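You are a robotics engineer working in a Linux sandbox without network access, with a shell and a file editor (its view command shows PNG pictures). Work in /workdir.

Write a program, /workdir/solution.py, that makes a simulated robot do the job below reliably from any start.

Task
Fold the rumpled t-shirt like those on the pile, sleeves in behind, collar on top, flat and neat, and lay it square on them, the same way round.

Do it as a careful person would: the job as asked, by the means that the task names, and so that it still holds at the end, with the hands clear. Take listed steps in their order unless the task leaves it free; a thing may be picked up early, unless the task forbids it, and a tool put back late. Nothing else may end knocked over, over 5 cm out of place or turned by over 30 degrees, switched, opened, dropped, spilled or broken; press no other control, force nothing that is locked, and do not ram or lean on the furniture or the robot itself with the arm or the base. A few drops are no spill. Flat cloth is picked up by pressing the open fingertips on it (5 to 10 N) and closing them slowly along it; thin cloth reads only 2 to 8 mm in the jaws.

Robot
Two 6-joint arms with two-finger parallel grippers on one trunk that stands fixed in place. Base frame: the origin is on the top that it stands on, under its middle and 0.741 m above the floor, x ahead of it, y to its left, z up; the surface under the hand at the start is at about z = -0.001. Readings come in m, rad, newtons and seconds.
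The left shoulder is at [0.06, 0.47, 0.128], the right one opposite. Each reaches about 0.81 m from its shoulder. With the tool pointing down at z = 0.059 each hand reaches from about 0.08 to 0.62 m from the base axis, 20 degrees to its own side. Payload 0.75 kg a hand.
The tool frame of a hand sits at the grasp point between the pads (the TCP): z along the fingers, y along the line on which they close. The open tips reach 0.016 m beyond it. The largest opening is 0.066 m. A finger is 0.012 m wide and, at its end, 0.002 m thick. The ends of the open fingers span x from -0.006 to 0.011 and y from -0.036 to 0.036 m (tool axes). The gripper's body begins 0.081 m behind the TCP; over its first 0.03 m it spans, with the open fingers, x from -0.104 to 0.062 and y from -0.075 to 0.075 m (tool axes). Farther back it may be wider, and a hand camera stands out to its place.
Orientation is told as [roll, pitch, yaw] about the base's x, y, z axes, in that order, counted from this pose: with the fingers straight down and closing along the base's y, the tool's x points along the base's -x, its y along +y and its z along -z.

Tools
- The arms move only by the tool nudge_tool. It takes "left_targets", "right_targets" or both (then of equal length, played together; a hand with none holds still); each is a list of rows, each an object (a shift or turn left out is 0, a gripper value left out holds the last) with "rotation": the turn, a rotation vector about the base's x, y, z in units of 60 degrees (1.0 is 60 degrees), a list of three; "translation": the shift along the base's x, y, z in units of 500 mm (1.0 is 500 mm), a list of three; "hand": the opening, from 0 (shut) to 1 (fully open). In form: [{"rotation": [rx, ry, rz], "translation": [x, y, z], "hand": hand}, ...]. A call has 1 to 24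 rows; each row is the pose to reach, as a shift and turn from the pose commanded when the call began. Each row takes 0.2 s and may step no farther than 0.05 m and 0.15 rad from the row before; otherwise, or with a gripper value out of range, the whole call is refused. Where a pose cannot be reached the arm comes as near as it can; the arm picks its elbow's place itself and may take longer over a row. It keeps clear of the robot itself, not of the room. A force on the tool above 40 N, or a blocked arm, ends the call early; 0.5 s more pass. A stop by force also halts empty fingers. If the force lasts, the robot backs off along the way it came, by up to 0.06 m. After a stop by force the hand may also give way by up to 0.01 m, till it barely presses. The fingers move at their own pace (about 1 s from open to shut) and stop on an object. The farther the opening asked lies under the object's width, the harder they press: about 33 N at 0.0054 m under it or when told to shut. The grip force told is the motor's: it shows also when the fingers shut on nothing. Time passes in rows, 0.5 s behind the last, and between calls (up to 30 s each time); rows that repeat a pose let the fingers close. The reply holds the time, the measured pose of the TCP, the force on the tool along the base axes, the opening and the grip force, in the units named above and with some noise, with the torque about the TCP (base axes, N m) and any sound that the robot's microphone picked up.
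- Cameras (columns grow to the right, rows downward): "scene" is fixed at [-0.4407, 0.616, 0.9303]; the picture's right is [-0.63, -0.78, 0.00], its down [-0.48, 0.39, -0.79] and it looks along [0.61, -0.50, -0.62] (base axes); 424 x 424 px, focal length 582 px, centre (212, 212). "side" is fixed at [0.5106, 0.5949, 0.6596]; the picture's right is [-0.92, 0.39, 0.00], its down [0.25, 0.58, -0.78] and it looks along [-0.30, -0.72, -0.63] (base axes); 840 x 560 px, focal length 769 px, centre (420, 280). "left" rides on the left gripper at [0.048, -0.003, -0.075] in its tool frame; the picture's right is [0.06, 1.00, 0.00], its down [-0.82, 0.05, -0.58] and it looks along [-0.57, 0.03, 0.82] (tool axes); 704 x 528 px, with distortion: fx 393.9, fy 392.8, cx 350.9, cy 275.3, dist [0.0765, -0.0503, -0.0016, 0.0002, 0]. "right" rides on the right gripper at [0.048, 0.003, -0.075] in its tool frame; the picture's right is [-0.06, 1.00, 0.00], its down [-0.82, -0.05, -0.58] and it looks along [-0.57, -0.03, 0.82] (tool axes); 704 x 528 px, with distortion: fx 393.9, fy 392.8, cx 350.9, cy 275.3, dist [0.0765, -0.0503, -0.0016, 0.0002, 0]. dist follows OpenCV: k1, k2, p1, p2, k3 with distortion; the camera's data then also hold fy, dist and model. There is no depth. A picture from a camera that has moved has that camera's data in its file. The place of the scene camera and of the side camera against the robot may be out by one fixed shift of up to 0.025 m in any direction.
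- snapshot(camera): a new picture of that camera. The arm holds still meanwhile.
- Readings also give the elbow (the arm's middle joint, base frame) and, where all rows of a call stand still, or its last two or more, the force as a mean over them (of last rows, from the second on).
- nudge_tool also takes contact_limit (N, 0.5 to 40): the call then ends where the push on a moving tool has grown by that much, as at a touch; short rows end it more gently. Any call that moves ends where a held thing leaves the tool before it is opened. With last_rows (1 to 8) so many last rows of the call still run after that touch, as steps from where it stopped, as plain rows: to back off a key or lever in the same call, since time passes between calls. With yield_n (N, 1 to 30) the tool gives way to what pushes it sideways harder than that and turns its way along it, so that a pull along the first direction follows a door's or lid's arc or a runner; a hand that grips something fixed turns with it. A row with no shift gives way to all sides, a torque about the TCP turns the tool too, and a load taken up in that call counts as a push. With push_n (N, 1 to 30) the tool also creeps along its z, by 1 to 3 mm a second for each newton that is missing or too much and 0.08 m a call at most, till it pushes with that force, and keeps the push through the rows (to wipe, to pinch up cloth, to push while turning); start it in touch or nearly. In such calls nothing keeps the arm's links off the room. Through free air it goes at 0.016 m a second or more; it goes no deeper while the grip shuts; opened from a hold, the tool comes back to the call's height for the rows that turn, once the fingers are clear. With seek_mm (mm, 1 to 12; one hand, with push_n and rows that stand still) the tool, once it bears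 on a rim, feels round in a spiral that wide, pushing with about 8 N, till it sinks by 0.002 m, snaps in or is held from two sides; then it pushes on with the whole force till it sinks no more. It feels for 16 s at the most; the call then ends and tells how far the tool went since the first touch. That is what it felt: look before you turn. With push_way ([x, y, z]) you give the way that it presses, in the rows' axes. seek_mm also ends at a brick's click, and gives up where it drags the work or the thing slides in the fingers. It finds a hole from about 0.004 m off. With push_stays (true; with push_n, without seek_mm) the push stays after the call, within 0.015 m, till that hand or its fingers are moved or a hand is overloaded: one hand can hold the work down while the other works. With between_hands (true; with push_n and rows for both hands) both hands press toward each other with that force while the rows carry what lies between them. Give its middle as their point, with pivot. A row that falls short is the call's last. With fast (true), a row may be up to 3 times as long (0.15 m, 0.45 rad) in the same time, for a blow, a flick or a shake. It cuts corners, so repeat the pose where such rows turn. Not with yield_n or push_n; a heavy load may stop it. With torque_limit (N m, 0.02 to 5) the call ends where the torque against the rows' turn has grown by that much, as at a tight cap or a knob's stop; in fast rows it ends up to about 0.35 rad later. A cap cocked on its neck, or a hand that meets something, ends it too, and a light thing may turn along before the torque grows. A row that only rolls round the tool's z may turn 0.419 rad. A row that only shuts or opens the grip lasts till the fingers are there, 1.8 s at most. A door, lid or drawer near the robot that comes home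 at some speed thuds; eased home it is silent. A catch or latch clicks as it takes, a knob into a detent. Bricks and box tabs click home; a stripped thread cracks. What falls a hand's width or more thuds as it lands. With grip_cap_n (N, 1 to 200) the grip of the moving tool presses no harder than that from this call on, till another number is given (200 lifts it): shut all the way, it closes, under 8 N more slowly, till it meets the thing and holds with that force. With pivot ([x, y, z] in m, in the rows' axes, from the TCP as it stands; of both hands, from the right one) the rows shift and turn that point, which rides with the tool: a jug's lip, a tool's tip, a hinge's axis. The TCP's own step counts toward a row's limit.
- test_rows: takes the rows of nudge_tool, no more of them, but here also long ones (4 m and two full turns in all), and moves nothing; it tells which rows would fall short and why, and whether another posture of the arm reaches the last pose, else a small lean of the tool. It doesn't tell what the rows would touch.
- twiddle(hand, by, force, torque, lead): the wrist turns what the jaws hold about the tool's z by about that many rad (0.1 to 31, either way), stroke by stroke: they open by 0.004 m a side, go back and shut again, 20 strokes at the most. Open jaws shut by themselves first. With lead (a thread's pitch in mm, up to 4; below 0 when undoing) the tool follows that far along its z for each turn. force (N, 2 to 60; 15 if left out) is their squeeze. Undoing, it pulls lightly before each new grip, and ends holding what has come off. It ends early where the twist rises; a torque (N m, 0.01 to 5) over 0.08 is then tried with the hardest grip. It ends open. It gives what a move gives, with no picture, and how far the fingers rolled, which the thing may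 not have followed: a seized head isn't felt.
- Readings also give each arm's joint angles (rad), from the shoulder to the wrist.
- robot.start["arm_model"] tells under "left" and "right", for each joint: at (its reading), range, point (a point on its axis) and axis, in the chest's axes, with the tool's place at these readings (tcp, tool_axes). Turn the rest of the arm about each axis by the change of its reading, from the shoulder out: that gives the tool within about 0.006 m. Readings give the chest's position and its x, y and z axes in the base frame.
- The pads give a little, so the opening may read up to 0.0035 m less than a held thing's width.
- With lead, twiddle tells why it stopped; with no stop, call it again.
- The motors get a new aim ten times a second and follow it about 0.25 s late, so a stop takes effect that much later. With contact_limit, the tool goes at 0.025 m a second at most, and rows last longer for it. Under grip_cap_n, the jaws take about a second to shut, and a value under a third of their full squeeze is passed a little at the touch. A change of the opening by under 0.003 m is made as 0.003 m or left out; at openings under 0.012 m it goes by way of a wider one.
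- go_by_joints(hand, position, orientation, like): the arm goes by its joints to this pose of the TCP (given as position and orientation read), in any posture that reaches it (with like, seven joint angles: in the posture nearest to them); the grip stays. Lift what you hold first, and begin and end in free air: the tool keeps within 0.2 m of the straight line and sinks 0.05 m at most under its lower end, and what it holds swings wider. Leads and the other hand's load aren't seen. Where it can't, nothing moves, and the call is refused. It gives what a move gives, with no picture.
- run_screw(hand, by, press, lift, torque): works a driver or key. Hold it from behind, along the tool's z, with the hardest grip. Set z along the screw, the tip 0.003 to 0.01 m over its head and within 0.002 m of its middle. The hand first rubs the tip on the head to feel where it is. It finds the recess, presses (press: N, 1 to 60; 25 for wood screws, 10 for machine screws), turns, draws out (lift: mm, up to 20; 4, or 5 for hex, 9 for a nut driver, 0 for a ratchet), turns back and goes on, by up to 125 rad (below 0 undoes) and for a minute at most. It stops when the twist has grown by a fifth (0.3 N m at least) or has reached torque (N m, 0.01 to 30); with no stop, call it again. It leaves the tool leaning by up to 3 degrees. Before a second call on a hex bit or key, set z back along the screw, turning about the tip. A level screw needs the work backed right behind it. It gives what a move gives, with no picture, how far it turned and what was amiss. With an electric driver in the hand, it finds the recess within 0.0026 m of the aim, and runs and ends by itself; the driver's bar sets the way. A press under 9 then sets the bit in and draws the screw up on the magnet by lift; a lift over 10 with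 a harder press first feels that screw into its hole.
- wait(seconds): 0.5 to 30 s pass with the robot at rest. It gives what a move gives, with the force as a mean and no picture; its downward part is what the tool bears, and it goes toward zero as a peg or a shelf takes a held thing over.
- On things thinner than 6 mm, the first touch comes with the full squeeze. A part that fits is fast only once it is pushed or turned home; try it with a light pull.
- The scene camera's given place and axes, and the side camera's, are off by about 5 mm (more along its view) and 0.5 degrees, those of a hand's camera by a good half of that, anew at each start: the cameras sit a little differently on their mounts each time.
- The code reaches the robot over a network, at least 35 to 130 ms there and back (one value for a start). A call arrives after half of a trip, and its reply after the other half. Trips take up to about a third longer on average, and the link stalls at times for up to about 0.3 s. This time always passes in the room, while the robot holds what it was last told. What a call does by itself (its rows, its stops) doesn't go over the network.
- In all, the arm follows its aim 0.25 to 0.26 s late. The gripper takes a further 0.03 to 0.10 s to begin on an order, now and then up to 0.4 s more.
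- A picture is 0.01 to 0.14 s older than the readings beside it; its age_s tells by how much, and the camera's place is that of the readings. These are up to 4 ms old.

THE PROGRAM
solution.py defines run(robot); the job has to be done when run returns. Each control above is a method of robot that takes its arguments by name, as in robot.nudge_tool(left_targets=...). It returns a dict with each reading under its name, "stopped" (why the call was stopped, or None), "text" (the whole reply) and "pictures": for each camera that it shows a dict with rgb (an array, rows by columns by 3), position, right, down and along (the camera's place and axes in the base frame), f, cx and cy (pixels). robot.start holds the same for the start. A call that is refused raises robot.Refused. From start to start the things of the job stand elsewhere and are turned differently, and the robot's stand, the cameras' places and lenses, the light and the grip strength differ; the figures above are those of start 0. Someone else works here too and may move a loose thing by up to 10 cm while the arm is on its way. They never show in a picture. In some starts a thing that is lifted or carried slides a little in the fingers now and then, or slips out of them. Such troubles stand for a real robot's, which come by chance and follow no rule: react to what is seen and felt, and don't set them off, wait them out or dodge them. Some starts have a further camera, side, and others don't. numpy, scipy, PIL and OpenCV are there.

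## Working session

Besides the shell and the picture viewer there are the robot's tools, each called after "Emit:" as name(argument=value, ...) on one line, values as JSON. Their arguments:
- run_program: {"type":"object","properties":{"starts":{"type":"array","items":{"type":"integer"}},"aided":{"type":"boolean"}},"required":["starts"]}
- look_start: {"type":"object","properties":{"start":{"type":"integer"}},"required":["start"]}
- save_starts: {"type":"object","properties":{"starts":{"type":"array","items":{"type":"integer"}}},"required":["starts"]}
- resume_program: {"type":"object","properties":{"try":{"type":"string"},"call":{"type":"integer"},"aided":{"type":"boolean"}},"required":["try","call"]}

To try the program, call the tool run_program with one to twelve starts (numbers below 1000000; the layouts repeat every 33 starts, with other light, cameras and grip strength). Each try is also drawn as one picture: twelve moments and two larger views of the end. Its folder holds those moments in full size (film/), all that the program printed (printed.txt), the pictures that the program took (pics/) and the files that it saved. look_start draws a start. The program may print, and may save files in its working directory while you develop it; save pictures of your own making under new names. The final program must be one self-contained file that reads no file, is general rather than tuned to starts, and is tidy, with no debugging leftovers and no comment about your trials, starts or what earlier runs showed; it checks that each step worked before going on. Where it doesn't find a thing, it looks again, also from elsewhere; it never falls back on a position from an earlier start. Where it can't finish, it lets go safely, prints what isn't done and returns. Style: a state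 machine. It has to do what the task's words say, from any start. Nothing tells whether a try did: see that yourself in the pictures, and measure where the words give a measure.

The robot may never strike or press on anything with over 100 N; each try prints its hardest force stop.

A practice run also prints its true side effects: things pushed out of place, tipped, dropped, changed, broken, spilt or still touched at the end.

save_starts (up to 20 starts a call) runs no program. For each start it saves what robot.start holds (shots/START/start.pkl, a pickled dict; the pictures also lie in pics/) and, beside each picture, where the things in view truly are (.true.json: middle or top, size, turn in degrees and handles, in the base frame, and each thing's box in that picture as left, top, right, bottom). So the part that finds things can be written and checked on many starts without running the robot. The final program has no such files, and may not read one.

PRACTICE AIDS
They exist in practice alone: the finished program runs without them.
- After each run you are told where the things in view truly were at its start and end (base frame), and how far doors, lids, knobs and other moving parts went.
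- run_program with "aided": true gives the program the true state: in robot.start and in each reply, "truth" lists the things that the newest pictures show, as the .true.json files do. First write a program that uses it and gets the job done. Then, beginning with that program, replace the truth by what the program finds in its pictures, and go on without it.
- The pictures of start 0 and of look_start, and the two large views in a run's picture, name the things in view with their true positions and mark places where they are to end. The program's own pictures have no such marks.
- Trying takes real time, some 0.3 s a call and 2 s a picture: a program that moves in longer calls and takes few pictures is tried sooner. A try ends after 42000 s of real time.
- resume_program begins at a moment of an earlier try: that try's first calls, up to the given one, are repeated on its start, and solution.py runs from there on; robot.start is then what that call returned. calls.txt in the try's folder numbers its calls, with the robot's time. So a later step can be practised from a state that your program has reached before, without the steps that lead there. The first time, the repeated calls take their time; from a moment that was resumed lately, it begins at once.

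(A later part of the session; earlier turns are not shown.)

```bash
cd /workdir && cat src/f_shirt.py src/g_place.py src/h_tracks.py
```

```text
# ---------------------------------------------------------------- the shirt

# Half the outline of the flat shirt: across from its middle line, and up from the hem.
HEM, ARMPIT, CUFF, SLEEVE, SHOULDER, NECK, COLLAR = HALF_OUTLINE = np.array(
    [(0.157, 0), (0.161, 0.252), (0.192, 0.25), (0.232, 0.32), (0.135, 0.384), (0.06, 0.416), (0.05, 0.428)])
OUTLINE = np.vstack([HALF_OUTLINE, HALF_OUTLINE[::-1] * [-1, 1]])
# The print on its front: the lettering, then the number above it.
PRINT = np.array([(-0.05, 0.24), (-0.05, 0.21), (0.05, 0.21), (0.05, 0.24), (0.02, 0.245), (0.02, 0.33), (-0.02, 0.33), (-0.02, 0.245)])
WAIST = 0.2
SPAN = 0.444
DIAGONAL = 0.5
PACKET_WIDTH, PACKET_LENGTH = 0.172, 0.225


class Corner:
    """A convex corner of an outline: its tip, the way into the cloth, and its angle in degrees."""

    def __init__(self, tip, inward, angle):
        self.tip, self.inward, self.angle = tip, inward, angle

    @property
    def grip(self):
        return self.tip + np.interp(self.angle, [60, 130], [0.013, 0.008]) * self.inward


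class Sight:
    """The shirt's silhouette from above."""

    def __init__(self, views, room, height=0.005, on_pile=False):
        self.views, self.height = views, height
        grid = Grid(*WORK_AREA, 0.006)
        for step in (0.002, None):
            self.grid, points = grid, grid.points()
            self.mosaic = mosaic = Mosaic(views, grid, room.table + height, None if on_pile else room.pile)
            red = mosaic.red & (room.on_table(points) > -0.03) & (abs(points[..., 1]) < 0.66)
            found = blobs(grow(grow(red, 0.007 / grid.step), -0.007 / grid.step))
            if not found or found[0].sum() * grid.step ** 2 < 0.002:
                raise Trouble("the shirt is not to be seen")
            self.mask = ndimage.binary_fill_holes(found[0])
            grid = step and Grid(points[self.mask].min(0) - 0.07, points[self.mask].max(0) + 0.07, step)
        green, blue = (cv2.GaussianBlur(mosaic.colour[..., k], (0, 0), 1.0) for k in (1, 2))
        whitish = ~mosaic.red & (green > 0.55) & grow(grow(self.mask, 14), -15)
        self.printed = whitish & (blue > np.where(grow(self.mask, -2), 1.0, 1.025) * green)
        self.mask = ndimage.binary_fill_holes(grow(grow(self.mask | self.printed, 3), -3))
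        low = self.mask & (mosaic.red_in_all | grow(self.printed, 8))
        low = ndimage.binary_fill_holes(grow(grow(low, 4), -4)) | grow(self.mask, -14)
        self.mask = blobs(grow(grow(self.mask & low, -1), 1))[0]
        self.unseen = points[grow(self.mask, 7) & ~mosaic.seen & (room.free(points) > 0.025)
                             & (room.pile.outside(points) > 0.045)]
        self.cloth = points[self.mask]
        self.area, self.centre = len(self.cloth) * self.grid.step ** 2, self.cloth.mean(0)
        self.outline = outline_of(self.mask, self.grid)
        self.corners = [c for c in self.find_corners() if room.on_table(c.tip) > 0.012
                        and room.pile.outside(c.tip) > 0.025 and mosaic.seen[norm(points - c.tip) < 0.008].all()]

    def ends(self):
        """The middles of the cloth's two halves along its length."""
        spread, axes = np.linalg.eigh(np.cov(self.cloth.T))
        return [self.centre + s * np.sqrt(spread[1]) * axes[:, 1] for s in (1, -1)]

    def find_corners(self):
        angles = 0
        for radius in (0.02, 0.04):
            window = disc(radius / self.grid.step).astype(np.float32)
            share = cv2.filter2D(self.mask.astype(np.float32), -1, window / window.sum())
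            angles += 180 * self.grid.sample(share, self.outline)
        corners = []
        for k in np.argsort(angles):
            peak = angles[k] <= angles[norm(self.outline - self.outline[k]) < 0.022].min()
            if peak and angles[k] < 160 and all(norm(c.tip - self.outline[k]) > 0.022 for c in corners):
                corners.append(self.corner_at(self.outline[k], angles[k]))
        return corners

    def corner_at(self, tip, angle=90):
        return Corner(tip, unit(self.cloth[norm(self.cloth - tip) < 0.035].mean(0) - tip), angle)

    def corner_near(self, place, radius):
        near = [c for c in self.corners if norm(c.tip - place) < radius]
        return min(near, key=lambda c: norm(c.tip - place) + 0.0003 * c.angle, default=None)

    def flap_bend(self, corner):
        """How crooked the edge from a corner to the next is, if they are as far apart as a sleeve is long."""
        line = np.roll(self.outline, -norm(self.outline - corner.tip).argmin(), 0) - corner.tip
        bends = [0.02]
        for other in self.corners:
            edge = other.tip - corner.tip
            end = norm(line - edge).argmin()
            if 0.07 < norm(edge) < 0.105 and end < len(line) / 2 and other.angle < 145:
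                # The corners of a short flap read blunt, as the rest of the cloth lies close behind them.
                bends.append(abs(line[:end] @ across(unit(edge))).max()
                             + 0.0003 * sum(max(120 - c.angle, 0) for c in (corner, other)))
        return min(bends)

    def farthest(self, direction, near, radius):
        """The outline's farthest point in a direction, within a circle; None if it has none there."""
        points = self.outline[norm(self.outline - near) < radius]
        return points[(points @ direction).argmax()] if len(points) else None


class Match:
    """The place of a flat shirt that best explains a silhouette with parts folded away."""

    STEP = 0.004

    def __init__(self, sight):
        grid = Grid(sight.centre - 0.5, sight.centre + 0.5, self.STEP)
        mask, printed = (sight.grid.sample(layer.astype(np.float32), grid.points()) for layer in (sight.mask, sight.printed))
        window = Grid((-0.36, -0.36), (0.36, 0.36), self.STEP)

        def attempt(angle):
            frame = Frame(-0.21 * way(angle), way(angle))
            inside, depth = window.polygon(frame(*OUTLINE.T)), 0
            for sign, region in ((1, inside), (-1, ~inside)):
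                depth += sign * self.STEP * cv2.distanceTransform(region.astype(np.uint8), cv2.DIST_L2, 3)
            worth = np.interp(depth, [-0.03, -0.012, 0, 0.012, 0.04], [0, 0.5, 3.0, 3.0, 2.0]).astype(np.float32)
            lettering = grow(window.polygon(frame(*PRINT.T)), 2).astype(np.float32)
            score = (cv2.matchTemplate(mask, worth, cv2.TM_CCORR) - 2 * mask.sum()
                     + 6 * (cv2.matchTemplate(printed, lettering, cv2.TM_CCORR) - 0.7 * printed.sum()))
            best = np.unravel_index(score.argmax(), score.shape)
            return score.max() * self.STEP ** 2, Frame(frame.origin + grid.place(best) - window.high, frame.up)

        tries = [attempt(angle) for angle in np.radians(np.arange(0, 360, 6))]
        rough = heading(max(tries, key=lambda t: t[0])[1].up)
        self.score, self.frame = max((attempt(rough + d) for d in np.radians(np.arange(-4, 5))), key=lambda t: t[0])
        self.lead = self.score - max(score for score, frame in tries if frame.up @ self.frame.up < 0.85)
        model = grid.polygon(self.frame(*OUTLINE.T))
        self.cover, self.spill = mask[model].mean(), mask[~grow(model, 3)].sum() / mask.sum()
        self.face_up = printed[grow(grid.polygon(self.frame(*PRINT[:4].T)), 2)].sum() * self.STEP ** 2 > 2e-4
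        self.sleeves = [self.sleeve(sight, s) for s in (1, -1)]
        self.waist = [self.waist_grip(sight, s) for s in (1, -1)]

    def sleeve(self, sight, side):
        """A sleeve's tip if it lies open, else None."""
        place, outward = self.frame(*SLEEVE * (side, 1)), unit(self.frame(side, 0.3) - self.frame.origin)
        tip = sight.farthest(outward, place, 0.055)
        return sight.corner_at(tip) if tip is not None and abs((tip - place) @ outward) < 0.03 else None

    def waist_grip(self, sight, side):
        """Where to pinch the waist if the side's edge runs straight there, else None."""
        u, v = self.frame.local(sight.outline).T
        edge = (abs(v - WAIST + 0.005) < 0.03) & (abs(side * u - ARMPIT[0]) < 0.014)
        if edge.any() and np.ptp(v[edge]) > 0.05:
            return self.frame(np.median(u[edge]) - side * 0.012, WAIST)
        return None


class Folded:
    """The shirt doubled over its waist: the frame stands on the middle of that fold and points to the collar."""

    def __init__(self, sight, roughly_up):
        self.sight, line = sight, sight.outline

        def edge(up):
            return line[line @ up < np.percentile(line @ up, 3) + 0.005]

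        up = max(way(heading(roughly_up) + np.radians(np.arange(-40, 41))), key=lambda up: np.ptp(edge(up) @ across(up)))
        frame = Frame(edge(up).mean(0), up)
        for _ in range(2):
            u, v = frame.local(line).T
            beside = u[(v > 0.015) & (v < 0.035)]
            ends = np.array([np.median(beside[s * (beside - beside.mean()) >= 0]) for s in (1, -1)])
            along = (v < 0.025) & (abs(u - ends.mean()) < 0.45 * np.ptp(ends))
            slope, offset = np.polyfit(u[along] - ends.mean(), v[along], 1)
            frame = Frame(frame(ends.mean(), offset), unit(frame.up - slope * across(frame.up)))
        self.frame, self.width = frame, np.ptp(ends)
        self.u, self.v = frame.local(line).T
        self.length = np.percentile(self.v, 98)

    def length_at(self, u):
        near = abs(self.u - u) < 0.008
        return self.v[near].max() if near.any() else 0.0

    def edge_at(self, side, v):
        near = abs(self.v - v) < 0.008
        return (side * self.u[near]).max() if near.any() else 0.0

    def sleeve(self, side):
        """The outermost corner on one side."""
        return self.sight.corner_at(self.sight.outline[np.argmax(side * self.u - 0.15 * abs(self.v - 0.15))])


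# ---------------------------------------------------------------- where to work

MAP_HEIGHTS = (0.01, 0.15, 0.3, 0.45, 0.55)
HOPELESS = 12.0


class ReachMap:
    """How hard it is for an arm to bring its fingertips to each place."""

    def __init__(self, arm, room):
        self.grid = Grid(*WORK_AREA, 0.02)
        tips = np.array([at(self.grid.points(), room.table + z) for z in MAP_HEIGHTS]).reshape(-1, 3)
        facing = rot_z(arm.bearing(tips))
        weight = np.where(tips[:, 2] < 0.1, 1.5, 0.1)
        cost = np.full(len(tips), HOPELESS)
        hopeful = (norm(tips - arm.shoulder) < FULL_REACH + HAND + TIP) & (norm((tips - arm.shoulder)[:, :2]) > 0.15)
        for lean in 1.3 * LEANS[norm(LEANS) < 1.4]:
            for yaw in (0.0, np.pi / 2, -np.pi / 2):
                k = np.flatnonzero(hopeful & (cost > weight * norm(lean) ** 2 + 0.03))
                attitude = rot(at(lean, 0)) @ tool_axes(yaw)
                k = k[norm(tips[k] - (HAND + TIP) * facing[k] @ attitude[:, 2] - arm.shoulder) < FULL_REACH]
                strain = postures(arm, tips[k], facing[k] @ attitude, room)[2]
                cost[k] = np.minimum(cost[k], strain + weight[k] * norm(lean) ** 2)
        self.cost = cost.reshape((-1,) + self.grid.shape)

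    def __call__(self, xy, height=0.0):
        return self.grid.sample(self.cost[abs(np.subtract(MAP_HEIGHTS, height)).argmin()], xy)


def shortfall(gap, wanted, scale):
    return (np.maximum(wanted - gap, 0) / scale) ** 2


class Sites:
    """Rates places to lay the shirt. A site's origin is where the hands let go; the cloth trails along its `up`.

    `side` is 1 where the left hand works on the left as seen along `up`, else -1."""

    def __init__(self, arms, room):
        self.room = room
        self.maps = {arm.side: ReachMap(arm, room) for arm in arms}
        self.grid = Grid(*WORK_AREA, 0.005)
        xy = self.grid.points()
        edge, plate, pile = room.on_table(xy), room.off_plates(xy), room.pile.outside(xy)
        self.beyond = shortfall(edge, 0.02, 0.035)
        self.uneven = (shortfall(pile, 0.035, 0.025) + 0.15 * (plate < 0) + shortfall(room.off_turrets(xy), 0.05, 0.03)
                       + shortfall(norm(xy) - POST_FOOT, 0.025, 0.014) + shortfall(room.free(xy), 0.1, 0.25) * (edge > 0))
        self.cramped = shortfall(edge, 0.035, 0.025) + shortfall(plate, 0.025, 0.025) + shortfall(pile, 0.05, 0.03)
        spots = Grid((-0.3, -0.6), (0.66, 0.6), 0.015).points().reshape(-1, 2)
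        spots = spots[room.free(spots) > 0]
        ups = way(np.radians(np.arange(0, 360, 7.5)))
        frames = Frame(np.repeat(spots, len(ups), 0), np.tile(ups, (len(spots), 1)))
        self.frames = frames[room.free(frames(0, 0.13)) > 0.02]

    def ground(self, outline, frames, overhang=1.0):
        """How badly a shape, given by half its outline, would lie; `overhang` weighs the table's edge."""
        points = [(s * u, v) for u, v in spaced(outline, 0.05) for s in np.linspace(-1, 1, 3 + int(u / 0.03))]
        layer = self.uneven + overhang * self.beyond
        bumps = np.array([self.grid.sample(layer, frames(u, v)) for u, v in points])
        return 0.5 * bumps.max(0) + 3 * bumps.mean(0)

    def pinch(self, xy, hand):
        return self.maps[hand](xy) + self.grid.sample(self.cramped, xy)

    def pinch_two(self, left, right):
        return self.pinch(left, 1) + self.pinch(right, -1) + self.crossing(left, right)

    @staticmethod
    def crossing(left, right):
        """Tells against hands that have changed sides, or have the post in front of them."""
        apart = left - right
        passing = right[..., 0] - right[..., 1] * apart[..., 0] / np.maximum(apart[..., 1], 0.01)
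        behind = (left[..., 1] > 0) & (right[..., 1] < 0) & (passing < 0)
        return shortfall(apart[..., 1] + 0.6 * abs(apart[..., 0]), 0.14, 0.08) + HOPELESS * behind

    def stroke(self, frames, half_width, drop, side):
        cost = 0
        for v, z in ((drop + 0.04, drop + 0.05), (drop / 2, 0.6 * drop), (0, 0)):
            left, right = frames(side * half_width, v), frames(-side * half_width, v)
            cost += self.maps[1](left, z) + self.maps[-1](right, z) + self.crossing(left, right)
        return cost

    def shortlist(self, cost):
        best = np.argsort(cost)[:12000]
        return self.frames[best], cost[best]

    @staticmethod
    def best(frames, cost, count=5):
        """The best sites that differ from each other, with their costs."""
        found = []
        for _ in range(count):
            k = cost.argmin()
            found.append((frames[k], cost[k]))
            alike = norm(frames.origin - frames.origin[k]) + 0.15 * norm(frames.up - frames.up[k]) < 0.04
            cost = np.where(alike, np.inf, cost)
        return found

    @lru_cache(None)
    def for_strip(self, hand, next_hand):
        """Sites for the shirt held by one corner in `hand`, where `next_hand` is to take that corner."""
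        frames = self.frames
        cost = sum(self.maps[hand](frames(0, v), z) for v, z in ((0.56, 0.55), (0.3, 0.35), (0, 0)))
        for u, v in ((0.06, 0.44), (-0.08, 0.46)):
            cost += 0.5 * self.pinch_two(*(frames.origin, frames(u, v))[::next_hand])
        frames, cost = self.shortlist(cost)
        cost += self.ground([(0.02, 0), (0.06, 0.15), (0.1, 0.35), (0.1, 0.48)], frames)
        return self.best(frames, cost + 0.5 * self.ground([(0.06, 0.52), (0.03, 0.56)], frames))

    @lru_cache(None)
    def for_spread(self, side, trailing=None):
        """Sites for the shirt held by two far corners. Its waist is pinched next, or else a `trailing` corner."""
        frames = self.frames
        cost = self.stroke(frames, SPAN / 2, SLEEVE[1], side)
        if trailing is None:
            cost += self.pinch_two(*(frames(s * side * HEM[0], SLEEVE[1] - WAIST) for s in (1, -1)))
        else:
            hand = int(side * np.sign(trailing[0]))
            cost += self.pinch_two(*(frames(*trailing), frames(-hand * side * SPAN / 2, 0))[::hand])
        frames, cost = self.shortlist(cost)
        cost += self.ground([(0.235, -0.005), (0.19, 0.07), (0.16, 0.07), (0.16, 0.17)], frames)
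        return self.best(frames, cost + self.ground([(0.16, 0.2), (0.16, 0.33)], frames, overhang=0.03))

    @lru_cache(None)
    def for_folding(self, side):
        """Sites for the shirt held by its waist, to be folded there."""
        frames = self.frames
        cost = self.stroke(frames, HEM[0], PACKET_LENGTH, side)
        for u, v in ((SPAN / 2, SLEEVE[1] - WAIST), (0.07, 0.015)):
            cost += self.pinch_two(frames(side * u, v), frames(-side * u, v))
        frames, cost = self.shortlist(cost)
        shape = [(0.16, -0.005), (0.16, 0.05), (0.235, 0.115), (0.16, 0.16), (0.16, 0.2), (0.05, 0.225)]
        return self.best(frames, cost + self.ground(shape, frames), 10)


# ---------------------------------------------------------------- the moves

# Laying hanging cloth: the hands' share of their way, and their height as a share of the cloth's length.
LAYING = np.array([(0.0, 1.0), (0.25, 0.87), (0.55, 0.64), (0.8, 0.37), (0.94, 0.14), (1.0, 0.0)])
HEADROOM = 0.06
LOW = 0.022
SETTLING_ROWS = 4
FLARE = 0.25


def stroke(drop, drag, tilt):
    """Rows of distance from the site, height and tilt that lay cloth down taut."""
    share, height = LAYING.T
    rows = np.c_[(drop + drag) * (1 - share), LOW + (drop - LOW) * height, tilt * share]
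    return np.vstack([[drop + drag + 0.03, drop + HEADROOM, 0]] * SETTLING_ROWS + [rows])


def swing_of(line):
    """The angle of the line from the right hand to the left one, zero when the hands are side by side."""
    return wrap(heading(line) - np.pi / 2)


def both_tracks(states, step=0.04):
    """The left and the right hand's track for states of their middle's x, y, height, swing, tilt and width."""
    rows = spaced(states, step)
    middle, (height, swing, tilt, width) = rows[:, :2], rows[:, 2:].T
    return [np.c_[middle + s * width[:, None] / 2 * across(way(swing)), height, swing - swing[0], tilt, 0 * tilt]
            for s in (1, -1)]


def clear_of_post(xy, bow):
    """A spot near `xy` from where hanging cloth passes in front of the post."""
    return np.array([max(xy[0], 0.14) + bow, xy[1]])


def hanging(corner, centre, site, bow):
    """Lift the shirt by one corner, and lay it as a strip."""
    turn = wrap(heading(site.up) - heading(corner.inward))
    rows = stroke(DIAGONAL - 0.01, 0.04, 0.5)
    track = [(*corner.grip, 0, 0, 0), (*(0.7 * corner.grip + 0.3 * centre), 0.15, 0, 0),
             (*clear_of_post(centre, bow), rows[0, 1] - 0.01, turn, 0)]
    track += [(*site(0, v), z, turn, tilt) for v, z, tilt in rows]
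    return twisted(heading(corner.inward), spaced(track))


def lifting(grips, centre, site, side, width, rows, bow, tilt=0.0):
    """Tracks that lift the shirt by the left and the right hand's grip, and lay it by the rows of a stroke."""
    middle, line = grips.mean(0), grips[0] - grips[1]
    first, last = swing_of(line), swing_of(side * across(site.up))
    above = clear_of_post((middle + centre) / 2, bow)
    states = [(*middle, 0, first, tilt, norm(line)), (*(0.7 * middle + 0.3 * above), 0.13, first, 0, norm(line)),
              (*above, rows[0, 1], 0.7 * first + 0.3 * last, 0, width)]
    return both_tracks(states + [(*site(0, v), z, last, slant, width) for v, z, slant in rows])


def spreading(corners, width, centre, site, side, bow):
    """Stretch the shirt between two corners, and lay it."""
    grips = np.array([corner.grip for corner in corners])
    rows = stroke(np.interp(width, [0.3, 0.42], [0.43, 0.325]), 0.02, 0.3)
    holds = []
    for corner, track, other in zip(corners, lifting(grips, centre, site, side, width, rows, bow), grips[::-1]):
        risen = np.minimum(np.maximum.accumulate(track[:, 2]) / 0.25, 1)
        track[:, 3] += risen * wrap(heading(other - corner.grip) - heading(corner.inward))
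        holds.append(twisted(heading(corner.inward), track))
    return holds


def halving(grips, tilt, site, side, bow):
    """Lift the shirt by both ends of its waist, and lay it doubled, the collar's half below."""
    line = grips[0] - grips[1]
    rows = stroke(PACKET_LENGTH, 0.015, -0.8)
    tracks = lifting(grips, grips.mean(0), site, side, max(norm(line), 0.293), rows, bow, tilt)
    return [twisted(heading(side * across(line)), track, 0.4) for track in tracks]


def tugging(fold, side):
    """Draw both sleeves out straight."""
    holds = []
    for s in (side, -side):
        corner, goal = fold.sleeve(s), fold.frame(s * SPAN / 2, SLEEVE[1] - WAIST - 0.012)
        turn = wrap(heading(-s * across(fold.frame.up)) - heading(corner.inward))
        track = [(*(corner.grip + share * (goal - corner.grip)), z, share * turn, share * 0.3)
                 for share, z in ((0, 0), (0.1, 0.015), (0.4, 0.022), (0.7, 0.022), (1, 0.02), (1, 0.012))]
        holds.append(twisted(heading(corner.inward), track, 0.6))
    return holds


def side_folding(fold, side, crease, layers):
    """Swing one side over by its sleeve, about the line that is `crease` from the middle."""
    grip, inward = fold.sleeve(side).grip, -side * across(fold.frame.up)
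    radius, low = side * fold.frame.local(grip)[0] - crease, 0.025 + 0.005 * layers
    track = [(*grip, 0, 0, 0)] + [
        (*(grip + share * radius * inward), max(height * radius, low), 0, tilt) for share, height, tilt in
        ((0.28, 0.45, -0.07), (0.7, 0.82, -0.2), (1.2, 0.85, -0.4), (1.7, 0.5, -0.58), (2, 0, -0.65))]
    return twisted(heading(inward), spaced(track, 0.03), 0.4)


def stacking(start, size, pile, side, bow, short):
    """Lift the packet by the corners of its fold, and lay it on the pile with its other face up.

    The hands stay `short` of the pile's collar by so much, for the sake of the farther arm."""
    (width, length), inset = size, 0.015
    goal = Frame(pile.centre - (length / 2 - 0.006 + short / 4) * pile.up, pile.up)
    first, last = swing_of(side * across(start.up)), swing_of(-side * across(goal.up))
    apart, taut, top = width - 2 * inset, width - 2 * inset + 0.012, length + 0.015
    lift = ((inset, 0, 0.3), (0.05, 0.09, 0.3), (0.12, 0.16, 0.15), (0.18, 0.2, 0), (0.18, 0.26, 0))
    share, height = LAYING.T
    lay = np.c_[inset + (length - 0.005 - 0.75 * short) * (1 - share), 0.065 + (top - 0.065) * height, -share]
    lay = np.vstack([[lay[0, 0], top + 0.025, 0]] * (SETTLING_ROWS + 3) + [lay])
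    states = [(*start(0, v), z, first, slant, apart) for v, z, slant in lift]
    states.append((*clear_of_post((start(0, 0.18) + goal(0, length)) / 2, bow), 0.28, (first + last) / 2, 0, taut))
    aside = 0.4 * short * np.sign(-pile.centre[1] * pile.up[0])
    states += [(*goal(aside * v / length, v), z, last, min(slant, -20 * short), taut) for v, z, slant in lay]

    def hold(track, sign, slant, splay):
        # The packet hangs as wide as it lay if the fingers keep nearly their angle to its edges.
        risen = np.minimum(np.maximum.accumulate(track[:, 2]) / 0.2, 1)
        more = np.c_[np.zeros((len(track), 3)), slant * risen, 0 * risen, splay + (1 - risen) * (FLARE - slant)]
        return Hold(heading(start.up) - sign * slant, track + sign * more, cost=0.5 * abs(slant - 0.8),
                    opening=0.044, stiffness=(0.3, 0.08))

    return [[hold(track, sign, slant, splay) for slant in (0.4, 0.8, 1.1) for splay in (0.55, 0.9, 1.25)]
            for track, sign in zip(both_tracks(states, 0.035), (side, -side))]
```

```bash
cd /workdir && cat src/i_job.py; cat dev/off.py dev/dry.py dev/t9.py dev/lg.sh dev/show.py dev/hm.py dev/ed.py
```

```text
# ---------------------------------------------------------------- the job

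MAX_MOVES = 45
BOWS = (0.0, 0.07, 0.14)
CREASE = 0.088


class Memory:
    """What is known of the shirt from the last moves."""

    def __init__(self):
        self.ends = None        # two spots about which it lies
        self.held = []          # where the hands let go of its corners, the leading corner first
        self.lead_sleeve = 1    # the sleeve that the leading corner is taken for: 1 if on the left, seen from the front
        self.spreads = 0        # moves with both hands since it was last hung up
        self.collar_way = None  # the direction of the collar, once it is doubled
        self.relays = 0
        self.tugs = 0
        self.folded_sides = []


class Job(Eyes):
    """The state machine. Each state returns the next one, or None at the end."""

    def __init__(self, robot):
        super().__init__(robot)
        self.memory = Memory()
        self.sites = self.sight = self.match = self.fold = None
        self.side = 1
        self.moves = self.hangs = self.misses = 0
        self.doubted = False
        self.chance = np.random.default_rng(0)

    def work(self):
        state = self.find_things
        state = DEV.first_state(self) or state  #DEV
        while state is not None:
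            DEV.log('STATE', state.__name__)  #DEV
            try:
                state = state()
            except Trouble as trouble:
                DEV.log('TROUBLE', trouble)  #DEV
                self.moves += 1
                state = self.recover
            if self.moves > MAX_MOVES or DEV.enough(self):
                print("Not done")
                return

    # -------- states that look

    def find_things(self):
        views = self.survey()
        if self.room.pile is None:
            raise Trouble("the pile is not to be seen")
        self.rate_sites()
        self.memory.ends = Sight(views, self.room).ends()
        return self.inspect

    def rate_sites(self):
        self.sites = Sites(self.arms, self.room)
        # The hands never change sides, so the way that the pile's collar points settles who takes which side.
        self.side = 1 if self.room.pile.up[0] < 0 else -1

    def inspect(self):
        memory = self.memory
        ends, memory.ends = memory.ends or self.find_shirt(), None
        self.sight = self.look(ends, 0.005 + 0.004 * len(memory.folded_sides))
        memory.ends = self.sight.ends()
        DEV.mark(self, 'inspect', self.sight.views, job=DEV.job(self))  #DEV
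        return self.judge

    def judge(self):
        if self.memory.collar_way is None:
            return self.judge_open
        self.fold = Folded(self.sight, self.memory.collar_way)
        self.memory.collar_way = self.fold.frame.up
        return self.judge_sides if self.memory.folded_sides else self.judge_half

    def judge_open(self):
        memory, match = self.memory, Match(self.sight)
        self.match = match
        DEV.log('match', round(match.score * 1e4), round(match.lead * 1e4), round(match.cover, 2), round(match.spill, 3), match.face_up, [s is not None for s in match.sleeves + match.waist])  #DEV
        if match.spill < 0.03 and match.cover > 0.42 and all(grip is not None for grip in match.waist):
            return self.halve if match.face_up else self.turn_round
        return self.spread if memory.held and memory.spreads < 3 else self.hang

    def judge_half(self):
        fold, memory = self.fold, self.memory
        collar = [fold.length_at(s * 0.045) for s in (1, -1)]
        sleeves = [(s * fold.u).max() for s in (1, -1)]
        DEV.log('half', np.array([fold.width, *collar, *sleeves]))  #DEV
        if abs(fold.width - 2 * ARMPIT[0]) > 0.03 or max(collar) > PACKET_LENGTH + 0.022:
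            return self.start_over
        if min(collar) < PACKET_LENGTH - (0.028 if memory.tugs else 0.018) or min(sleeves) < fold.width / 2 + 0.015:
            return self.relay if memory.relays < 2 else self.start_over
        if min(sleeves) < (0.222, 0.21, 0.2, 0.0)[memory.tugs]:
            return self.tug
        return self.fold_side

    def judge_sides(self):
        fold, sides = self.fold, self.memory.folded_sides
        edges = np.array([[fold.edge_at(s, v) for v in (0.03, 0.07, 0.11, 0.15, 0.18)] for s in (1, -1)])
        DEV.log('sides', np.array([fold.width, fold.length]), *edges)  #DEV
        if len(sides) == 1:
            return self.fold_side if 0.21 < fold.width < 0.28 else self.start_over
        return self.stack if abs(edges.max(1).sum() - PACKET_WIDTH) < 0.03 else self.start_over

    def check_pile(self):
        views = self.look_at_pile()
        DEV.mark(self, 'end', views, job=DEV.job(self))  #DEV
        return None

    # -------- states that move the shirt

    def start_over(self):
        self.memory = Memory()
        return self.hang

    def hang(self):
        """Lift the shirt by the corner that looks most like a sleeve's tip."""
        sight, luck = self.sight, 0.004 * min(self.hangs, 3)
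        self.hangs += 1
        return self.hang_by(sorted(sight.corners, key=lambda corner: luck * self.chance.random() + min(
            sight.flap_bend(corner), 0.0003 * (corner.angle - 60))), 1)

    def hang_by(self, corners, sleeve):
        for corner in corners[:4]:
            site = self.perform(({arm: hanging(corner, self.sight.centre, site, bow)}, site, cost + 3 * bow)
                                for bow in BOWS[:2] for arm in self.arms
                                for site, cost in self.sites.for_strip(arm.side, -self.side * sleeve))
            if site:
                self.memory = Memory()
                self.memory.ends, self.memory.held = [site(0, 0.12), site(0, 0.37)], [site.origin]
                self.memory.lead_sleeve = sleeve
                return self.inspect
        raise Trouble("no corner of the shirt is in reach")

    def spread(self):
        """Stretch the shirt between the leading corner and a far one."""
        memory, sight = self.memory, self.sight
        lead = sight.corner_near(memory.held[0], 0.06)
        if lead is None:
            return self.hang
        collar_side = memory.lead_sleeve * across(unit(sight.centre - lead.tip))
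        others = [c for c in sight.corners if norm(c.tip - lead.tip) > 0.36
                  and all(norm(c.tip - place) > 0.05 for place in memory.held)]

        def promise(corner):
            beside_collar = len(memory.held) == 1 and (corner.tip - lead.tip) @ collar_side > 0
            return min(norm(corner.tip - lead.tip), 0.45) - 0.001 * corner.angle + 0.02 * beside_collar

        for other in sorted(others, key=promise, reverse=True)[:2]:
            if self.spread_by([lead, other][::memory.lead_sleeve], np.clip(norm(lead.grip - other.grip) + 0.015, 0.4, 0.48)):
                return self.inspect
        return self.hang

    def spread_by(self, sleeves, width):
        """Lay the shirt by the corners taken for its left and its right sleeve, as seen from the front."""
        corners, memory = sleeves[::-self.side], self.memory
        site = self.perform((dict(zip(self.arms, spreading(corners, width, self.sight.centre, site, self.side, bow))),
                             site, cost + 3 * bow) for bow in BOWS for site, cost in self.sites.for_spread(self.side))
        if site:
            memory.held = [site(s * (width / 2 + 0.01), 0) for s in (-memory.lead_sleeve, memory.lead_sleeve)]
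            memory.ends = [site(s * 0.12, 0.12) for s in (1, -1)]
            memory.spreads += 1
        return site

    def turn_round(self):
        """The shirt lies open, but on its face or the wrong way round: take it by the sleeves that show."""
        sleeves = self.match.sleeves[::1 if self.match.face_up else -1]
        if all(sleeves) and self.memory.spreads < 5 and self.spread_by(sleeves, SPAN):
            return self.inspect
        for corner, sleeve in zip(sleeves, (1, -1)):
            if corner:
                return self.hang_by([corner] + self.sight.corners, sleeve)
        return self.hang

    def halve(self):
        return self.double(np.array(self.match.waist[::-self.side]), 0.0) or self.turn_round

    def relay(self):
        """Let the doubled shirt hang once more, so that its collar and sleeves fall out."""
        self.memory.relays += 1
        grips = np.array([self.fold.frame(s * self.side * (self.fold.width / 2 - 0.014), 0.01) for s in (1, -1)])
        return self.double(grips, -0.2) or self.start_over

    def double(self, grips, tilt):
        site = self.perform((dict(zip(self.arms, halving(grips, tilt, site, self.side, bow))), site, cost + 3 * bow)
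                            for bow in BOWS for site, cost in self.folding_sites(self.sites))
        if site is None:
            return None
        self.memory.collar_way, self.memory.tugs = site.up, 0
        self.memory.ends = [site(s * 0.12, 0.11) for s in (1, -1)]
        return self.inspect

    @lru_cache(None)
    def folding_sites(self, sites):
        """The sites for folding, rated also by how well the packet can be taken from there to the pile."""
        rated = []
        for site, cost in sites.for_folding(self.side):
            holds = stacking(Frame(site(0, -0.015), site.up), (PACKET_WIDTH, PACKET_LENGTH), self.room.pile, self.side, 0.03, 0)
            rated.append((site, cost + 0.25 * min(effort(self.plan(dict(zip(self.arms, holds)))), 20)))
        return sorted(rated, key=lambda entry: entry[1])

    def tug(self):
        self.memory.tugs += 1
        return self.inspect if self.perform([(dict(zip(self.arms, tugging(self.fold, self.side))), True, 0)]) else self.judge_half

    def fold_side(self):
        fold, done = self.fold, self.memory.folded_sides
        if done:
            sides, crease = [-done[0]], PACKET_WIDTH - 0.005 - np.mean([fold.edge_at(done[0], v) for v in (0.05, 0.1, 0.15)])
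        else:
            sides, crease = (1, -1), CREASE
        side = self.perform(({arm: side_folding(fold, side, crease, len(done) + 1)}, side, 0)
                            for side in sides for arm in self.arms)
        if side is None:
            return self.start_over
        done.append(side)
        self.memory.ends = [fold.frame(*spot) for spot in (((side * 0.05, 0.11), (-side * 0.13, 0.11)),
                                                          ((-side * 0.03, 0.04), (-side * 0.03, 0.18)))[len(done) - 1]]
        return self.inspect

    def stack(self):
        pile = find_pile(self.look_at_pile(), self.room.pile.top, self.room.pile)
        if pile is None:
            raise Trouble("the pile is not to be seen")
        self.room.pile = pile
        options = ((dict(zip(self.arms, stacking(self.fold.frame, (self.fold.width, self.fold.length), pile, self.side, bow, short))),
                    True, 3 * bow + (short / 0.012) ** 2) for short in (0, 0.012, 0.024, 0.036, 0.048) for bow in BOWS)
        return self.check_pile if self.perform(options, opening=0.03) else self.start_over

    def recover(self):
        """Put down what is still held, and look for the shirt anew."""
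        self.let_go(self.arms)
        self.rest(self.arms)
        return self.inspect if self.sites else self.find_things

    # -------- one move

    def perform(self, options, opening=0.02):
        """Do the easiest of some (holds, result, cost). Returns its result, or None if none is in reach."""
        plan, result, least = None, None, np.inf
        for holds, outcome, cost in options:
            candidate = self.plan(holds) if cost + 0.3 < least else None
            if cost + effort(candidate) < least:
                plan, result, least = candidate, outcome, cost + effort(candidate)
        DEV.plan(plan, least)  #DEV
        if plan is None:
            return None
        arms = [reach.arm for reach in plan]
        self.hover(plan)
        self.doubted = not all([self.still_lies(self.sight, reach) for reach in plan]) and not self.doubted
        if self.doubted:
            raise Trouble("the shirt has been moved")
        if not self.pinch(plan):
            raise Trouble("a pinch caught no cloth")
        if not self.carry(plan):
            self.memory = Memory()
            self.set_down(arms)
            raise Trouble("the cloth slipped, or an arm was stopped")
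        self.let_go(arms, opening)
        self.rest(self.arms)
        self.moves += 1
        return result

    def set_down(self, arms):
        """Lay the shirt on the table with a hand that still has it."""
        holding = [arm for arm in arms if self.holding([arm]) and arm.pose[0][2] > 0.06]
        if not holding:
            return
        arm = holding[0]
        self.let_go([self.other(arm)])
        self.rest([self.other(arm)])
        for site, _ in self.sites.for_strip(arm.side, -self.side):
            backwards = spaced([(*site(0, v), z) for v, z, _ in stroke(DIAGONAL - 0.01, 0.04, 0)[:SETTLING_ROWS - 2:-1]])
            plan = self.plan({arm: Hold(heading(site.up), backwards)})
            if plan:
                self.travel({arm: plan[0].joints[-1]}, hand=0.0)
                self.play({arm: [(q, 0.0) for q in plan[0].joints[:0:-1]]})
                self.memory.ends, self.memory.held = [site(0, 0.12), site(0, 0.37)], [site.origin]
                self.memory.lead_sleeve = -self.side * arm.side
                return


@DEV.guard  #DEV
def run(robot):
    Job(robot).work()
import os,sys,pickle,glob,json
os.environ['OFFLINE']='1'
src=''.join(open(f).read() for f in ['/workdir/src/dev.py']+sorted(glob.glob('/workdir/src/[a-z]_*.py')))
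open('/tmp/sol_all.py','w').write(src); exec(compile(src,'/tmp/sol_all.py','exec'))
def mkviews(raw,arms=None,cal=True):
    arms=arms or (Arm('left',1),Arm('right',-1)); out=[]
    for p,n,q,off,mount in raw:
        a=arms[n=='right']; a.joints=q
        if cal: a.offsets,a.mount=off,mount
        p=dict(p); p['rgb']=cv2.imdecode(p['rgb'],1); out.append(View(p,a,q))
    return arms,out
def tile(ims,cols,path='/workdir/pics/m.png',scale=1):
    h=max(i.shape[0] for i in ims); w=max(i.shape[1] for i in ims)
    ims=[np.pad(i if i.ndim==3 else np.dstack([i]*3),((0,h-i.shape[0]+2),(0,w-i.shape[1]+2),(0,0))) for i in ims]
    ims+=[ims[0]*0]*(-len(ims)%cols)
    im=np.vstack([np.hstack(ims[r:r+cols]) for r in range(0,len(ims),cols)])
    if scale!=1: im=cv2.resize(im,None,fx=scale,fy=scale,interpolation=cv2.INTER_AREA)
    cv2.imwrite(path,np.ascontiguousarray(im[...,::-1]))
def label(im,t):
    im=np.ascontiguousarray(im); cv2.putText(im,str(t),(3,14),0,0.5,(0,0,0),3); cv2.putText(im,str(t),(3,14),0,0.5,(255,255,0),1); return im
def loadst(f,cls=None):
    st=pickle.load(open(f,'rb'))
    class R: start=st['reply']
    E=(cls or Eyes)(R); V=DEV.restore(E,st); return E,V,st
def px(g,p): return tuple(np.round(g.cell(np.asarray(p)[:2])[::-1]).astype(int).tolist())
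def draw_truth(im,g,ts):
    if ts:
        for i,k in zip('CDABN',ts['own_corners']+[ts['neck']]): cv2.circle(im,px(g,k),2,(0,0,255),-1); cv2.putText(im,i,px(g,k),0,0.45,(0,0,160))
def layouts():
    out={}
    for s,(d,T) in pickle.load(open('/workdir/dev/layouts.pkl','rb')).items():
        r=Room(); r.__dict__.update(d)
        if d['pile']: r.pile=Packet.__new__(Packet); r.pile.__dict__.update(d['pile'])
        out[s]=(r,T)
    return out
def draw_room(r,g):
    P=g.points(); im=np.full(g.shape+(3,),235,'u1'); im[r.on_table(P)<0]=(150,120,90)
    for n,o in r.walls: im[P@n>o]=(60,60,60)
    im[r.off_plates(P)<0]=(150,150,190); im[norm(P)<0.05]=0
    for s in (1,-1): im[norm(P-[0.06,0.47*s])<0.09]=(70,70,110)
    if r.pile: im[r.pile.outside(P)<0]=(200,60,60); cv2.line(im,px(g,r.pile.centre),px(g,r.pile.centre+0.1*r.pile.up),(255,255,255),2)
    return im
def use(*names):
    for n in names: exec(open(f'/workdir/dev/{n}.py').read(),globals())
sys.tracebacklimit=-2
def draw_sight(S,E,T=None,half=0.3,n=300,M=None):
    c=(S.cloth.max(0)+S.cloth.min(0))/2; g=Grid(c-half,c+half,2*half/n); im=np.clip(Mosaic(S.views,g,E.room.table+S.height).colour*220,0,255).astype('u1')
    if M: cv2.polylines(im,[np.array([px(g,p) for p in M.frame(*OUTLINE.T)])],True,(0,150,0))
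    for p in S.outline[::4]: cv2.circle(im,px(g,p),0,(0,0,0))
    for k in S.corners:
        if k.angle<140: cv2.putText(im,'%d'%k.angle,tuple(np.add(px(g,k.tip-0.03*k.inward),(-10,4)).tolist()),0,0.35,(0,0,0))
    if M:
        for k in M.sleeves:
            if k: cv2.circle(im,px(g,k.tip),5,(0,200,0))
    draw_truth(im,g,T); return im,g
from off import *
# dry.py files: what would the job do from these marks
for f in sys.argv[1:]:
    J,V,st=loadst(f,Job); print('==',f)
    if 'job' not in st:
        T=st['truth']; m={}
        if st['tag']=='strip': m=dict(held=[np.array(T['own_corners'][3][:2])])
        if st['tag'] in('waist','pull','side1','side2'): m=dict(collar_way=np.array([-1.,0]),folded_sides={'side1':[1],'side2':[1,-1]}.get(st['tag'],[]))
        st['job']=dict(memory=m,height=0.005+0.004*len(m.get('folded_sides',[])))
    s=DEV.adopt(J,V,st); J.look_at_pile=lambda:V
    import off; off.find_pile=lambda V,t,p=None:p
    try:
        while s: print(s.__name__,end=' '); s=s()
    except StopAsyncIteration: pass
    except Trouble as t: print('TROUBLE',t)
from off import *
ims=[]
for f in sys.argv[1:]:
    E,V,st=loadst(f); S=Sight(V,E.room); M=Match(S)
    ims.append(label(draw_sight(S,E,st['truth'],M=M,n=260)[0],'%s %d l%d c%d s%.1f %s'%(f.split('start')[1].replace('/st',':')[:-4],M.score*1e4,M.lead*1e4,M.cover*100,M.spill*100,'U'*int(M.face_up))))
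tile(ims,6)
#!/bin/bash
# lg.sh run starts...
r=$1; shift
for s in "$@"; do echo "=== $s"; grep -v "STATE judge\|STATE inspect\|hover\|pinch \[\|STATE recover\|STATE find_things" /workdir/runs/${r}_start$s/log.txt | cut -c1-190 | sed 's/array//g; s/np.float64//g; s/True/T/g; s/False/F/g; s/, //g; s/STATE //' | grep -v "^\[.*\] \(cal\|pile\) " | awk '/ plan /{print $1,$2,$4; next} /MARK/{print "MARK"$4, $2; next} {print}' | tr '\n' ' ' | sed 's/\[[0-9]* c[0-9]*\] //g; s/MARK/\nM/g; s/ 0\./ ./g; s/\[0\./[./g'; echo; done
from off import *
# show.py cols halfsize pixels files...
cols,half,n=int(sys.argv[1]),float(sys.argv[2]),int(sys.argv[3]); ims=[]
for f in sys.argv[4:]:
    E,V,st=loadst(f)
    if not V: continue
    g=Grid(*WORK_AREA,0.006); m=Mosaic(V,g,E.room.table); P=g.points(); k=m.red&(E.room.pile.outside(P)>0.03); k=blobs(k)[0] if k.any() else k
    h=0.004
    if k.sum()<200: c=E.room.pile.centre; h=0.05
    else: c=(P[k].max(0)+P[k].min(0))/2
    g=Grid(c-half,c+half,2*half/n); m=Mosaic(V,g,E.room.table+h); im=np.clip(m.colour*220,0,255).astype('u1'); draw_truth(im,g,st['truth'])
    ims.append(label(im,f.split('runs/')[-1].replace('_start',' s').replace('.pkl','')+' '+st['tag']))
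tile(ims,cols)
from off import *
# hm.py cols files : height maps by plane sweep, in the pile's frame (or packet's)
def sweep(V,g,zs,win=5):
    best=[];cols=[]
    for z in zs:
        ims=[];ws=[];cs=[]
        for v in V:
            rgb,free=v.from_above(g,z); a=np.log(rgb.astype('f4').sum(2)+20); a=cv2.GaussianBlur(a,(0,0),0.8)-cv2.GaussianBlur(a,(0,0),4)
            a/=np.sqrt(cv2.GaussianBlur(a*a,(0,0),4))+0.004; ims.append(a); ws.append(grow(free,-6).astype('f4')); cs.append(rgb/v.table_colour())
        ims=np.array(ims);ws=np.array(ws);n=ws.sum(0);s=(ims*ws).sum(0);q=(ims*ims*ws).sum(0)
        best.append(cv2.GaussianBlur(s*s-q,(0,0),win)/(cv2.GaussianBlur(n*(n-1),(0,0),win)+0.5)); cols.append((np.array(cs)*ws[...,None]).sum(0)/(n[...,None]+1e-6))
    B=ndimage.gaussian_filter1d(np.array(best),1,axis=0); B=B+np.array([cv2.GaussianBlur(b,(0,0),12) for b in B])
    k=cv2.medianBlur(B.argmax(0).astype('u1'),9); return zs[k],np.take_along_axis(np.array(cols),k[None,...,None].astype(int),0)[0]
class RG(Grid):
    def __init__(s,c,up,half,step): Grid.__init__(s,(-half,-half*0.85),(half,half*0.85),step); s.f=Frame(c,up)
    def points(s): p=Grid.points(s); return s.f(p[...,1],p[...,0])
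    def px(s,p): u,v=s.f.local(np.array(p[:2])); return px(s,(v,u))
if __name__=='__main__':
  A=[];B=[]
  for f in sys.argv[2:]:
    E,V,st=loadst(f); P=E.room.pile; g=RG(P.centre,P.up,0.15,0.001); z0=0.03
    if st['tag']!='end':
        F=Folded(Sight(V,E.room,0.012),st['job']['memory']['collar_way']); g=RG(F.frame(0,0.11),F.frame.up,0.15,0.001); z0=0
    H,C=sweep(V,g,E.room.table+np.arange(0,z0+0.07,0.002))
    im=np.clip(C*220,0,255).astype('u1').copy(); h=cv2.applyColorMap(np.clip((H-E.room.table-z0)/0.07*255,0,255).astype('u1'),cv2.COLORMAP_TURBO)[...,::-1].copy()
    for i in (im,h):
        cv2.rectangle(i,px(g,(0.1145,0.0945)),px(g,(-0.1145,-0.0945)),(0,0,0))
    if st['truth']: cv2.polylines(im,[np.array([g.px(p) for p in st['truth']['corners']])],True,(0,0,255))
    A.append(label(im,f.split('runs/')[-1].replace('_start',' s')[:-4]+' %d'%(st['truth']['top_z']*1e3-E.room.table*1e3 if st['truth'] else 0)));B.append(h)
  tile(A+B,int(sys.argv[1]))
def sub(f,a,b):
    f='/workdir/'+f; s=open(f).read(); assert s.count(a)==1,(f,a,s.count(a)); open(f,'w').write(s.replace(a,b))
def between(f,a,b,new):
    f='/workdir/'+f; s=open(f).read(); i=s.index(a); j=s.index(b,i+1) if b else len(s); open(f,'w').write(s[:i]+new+s[j:])
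```

```bash
cd /workdir && ls runs | grep ^040 | tr '\n' ' '; cd dev && time python3 t9.py $(for s in 0 9 31; do ls ../runs/040_start$s/st0[1-8].pkl; done) 2>&1 | tail -3
```

```text
040_start0 040_start1 040_start13 040_start14 040_start2 040_start20 040_start24 040_start3 040_start31 040_start4 040_start7 040_start9 
real	0m9.151s
user	0m8.974s
sys	0m0.172s
```

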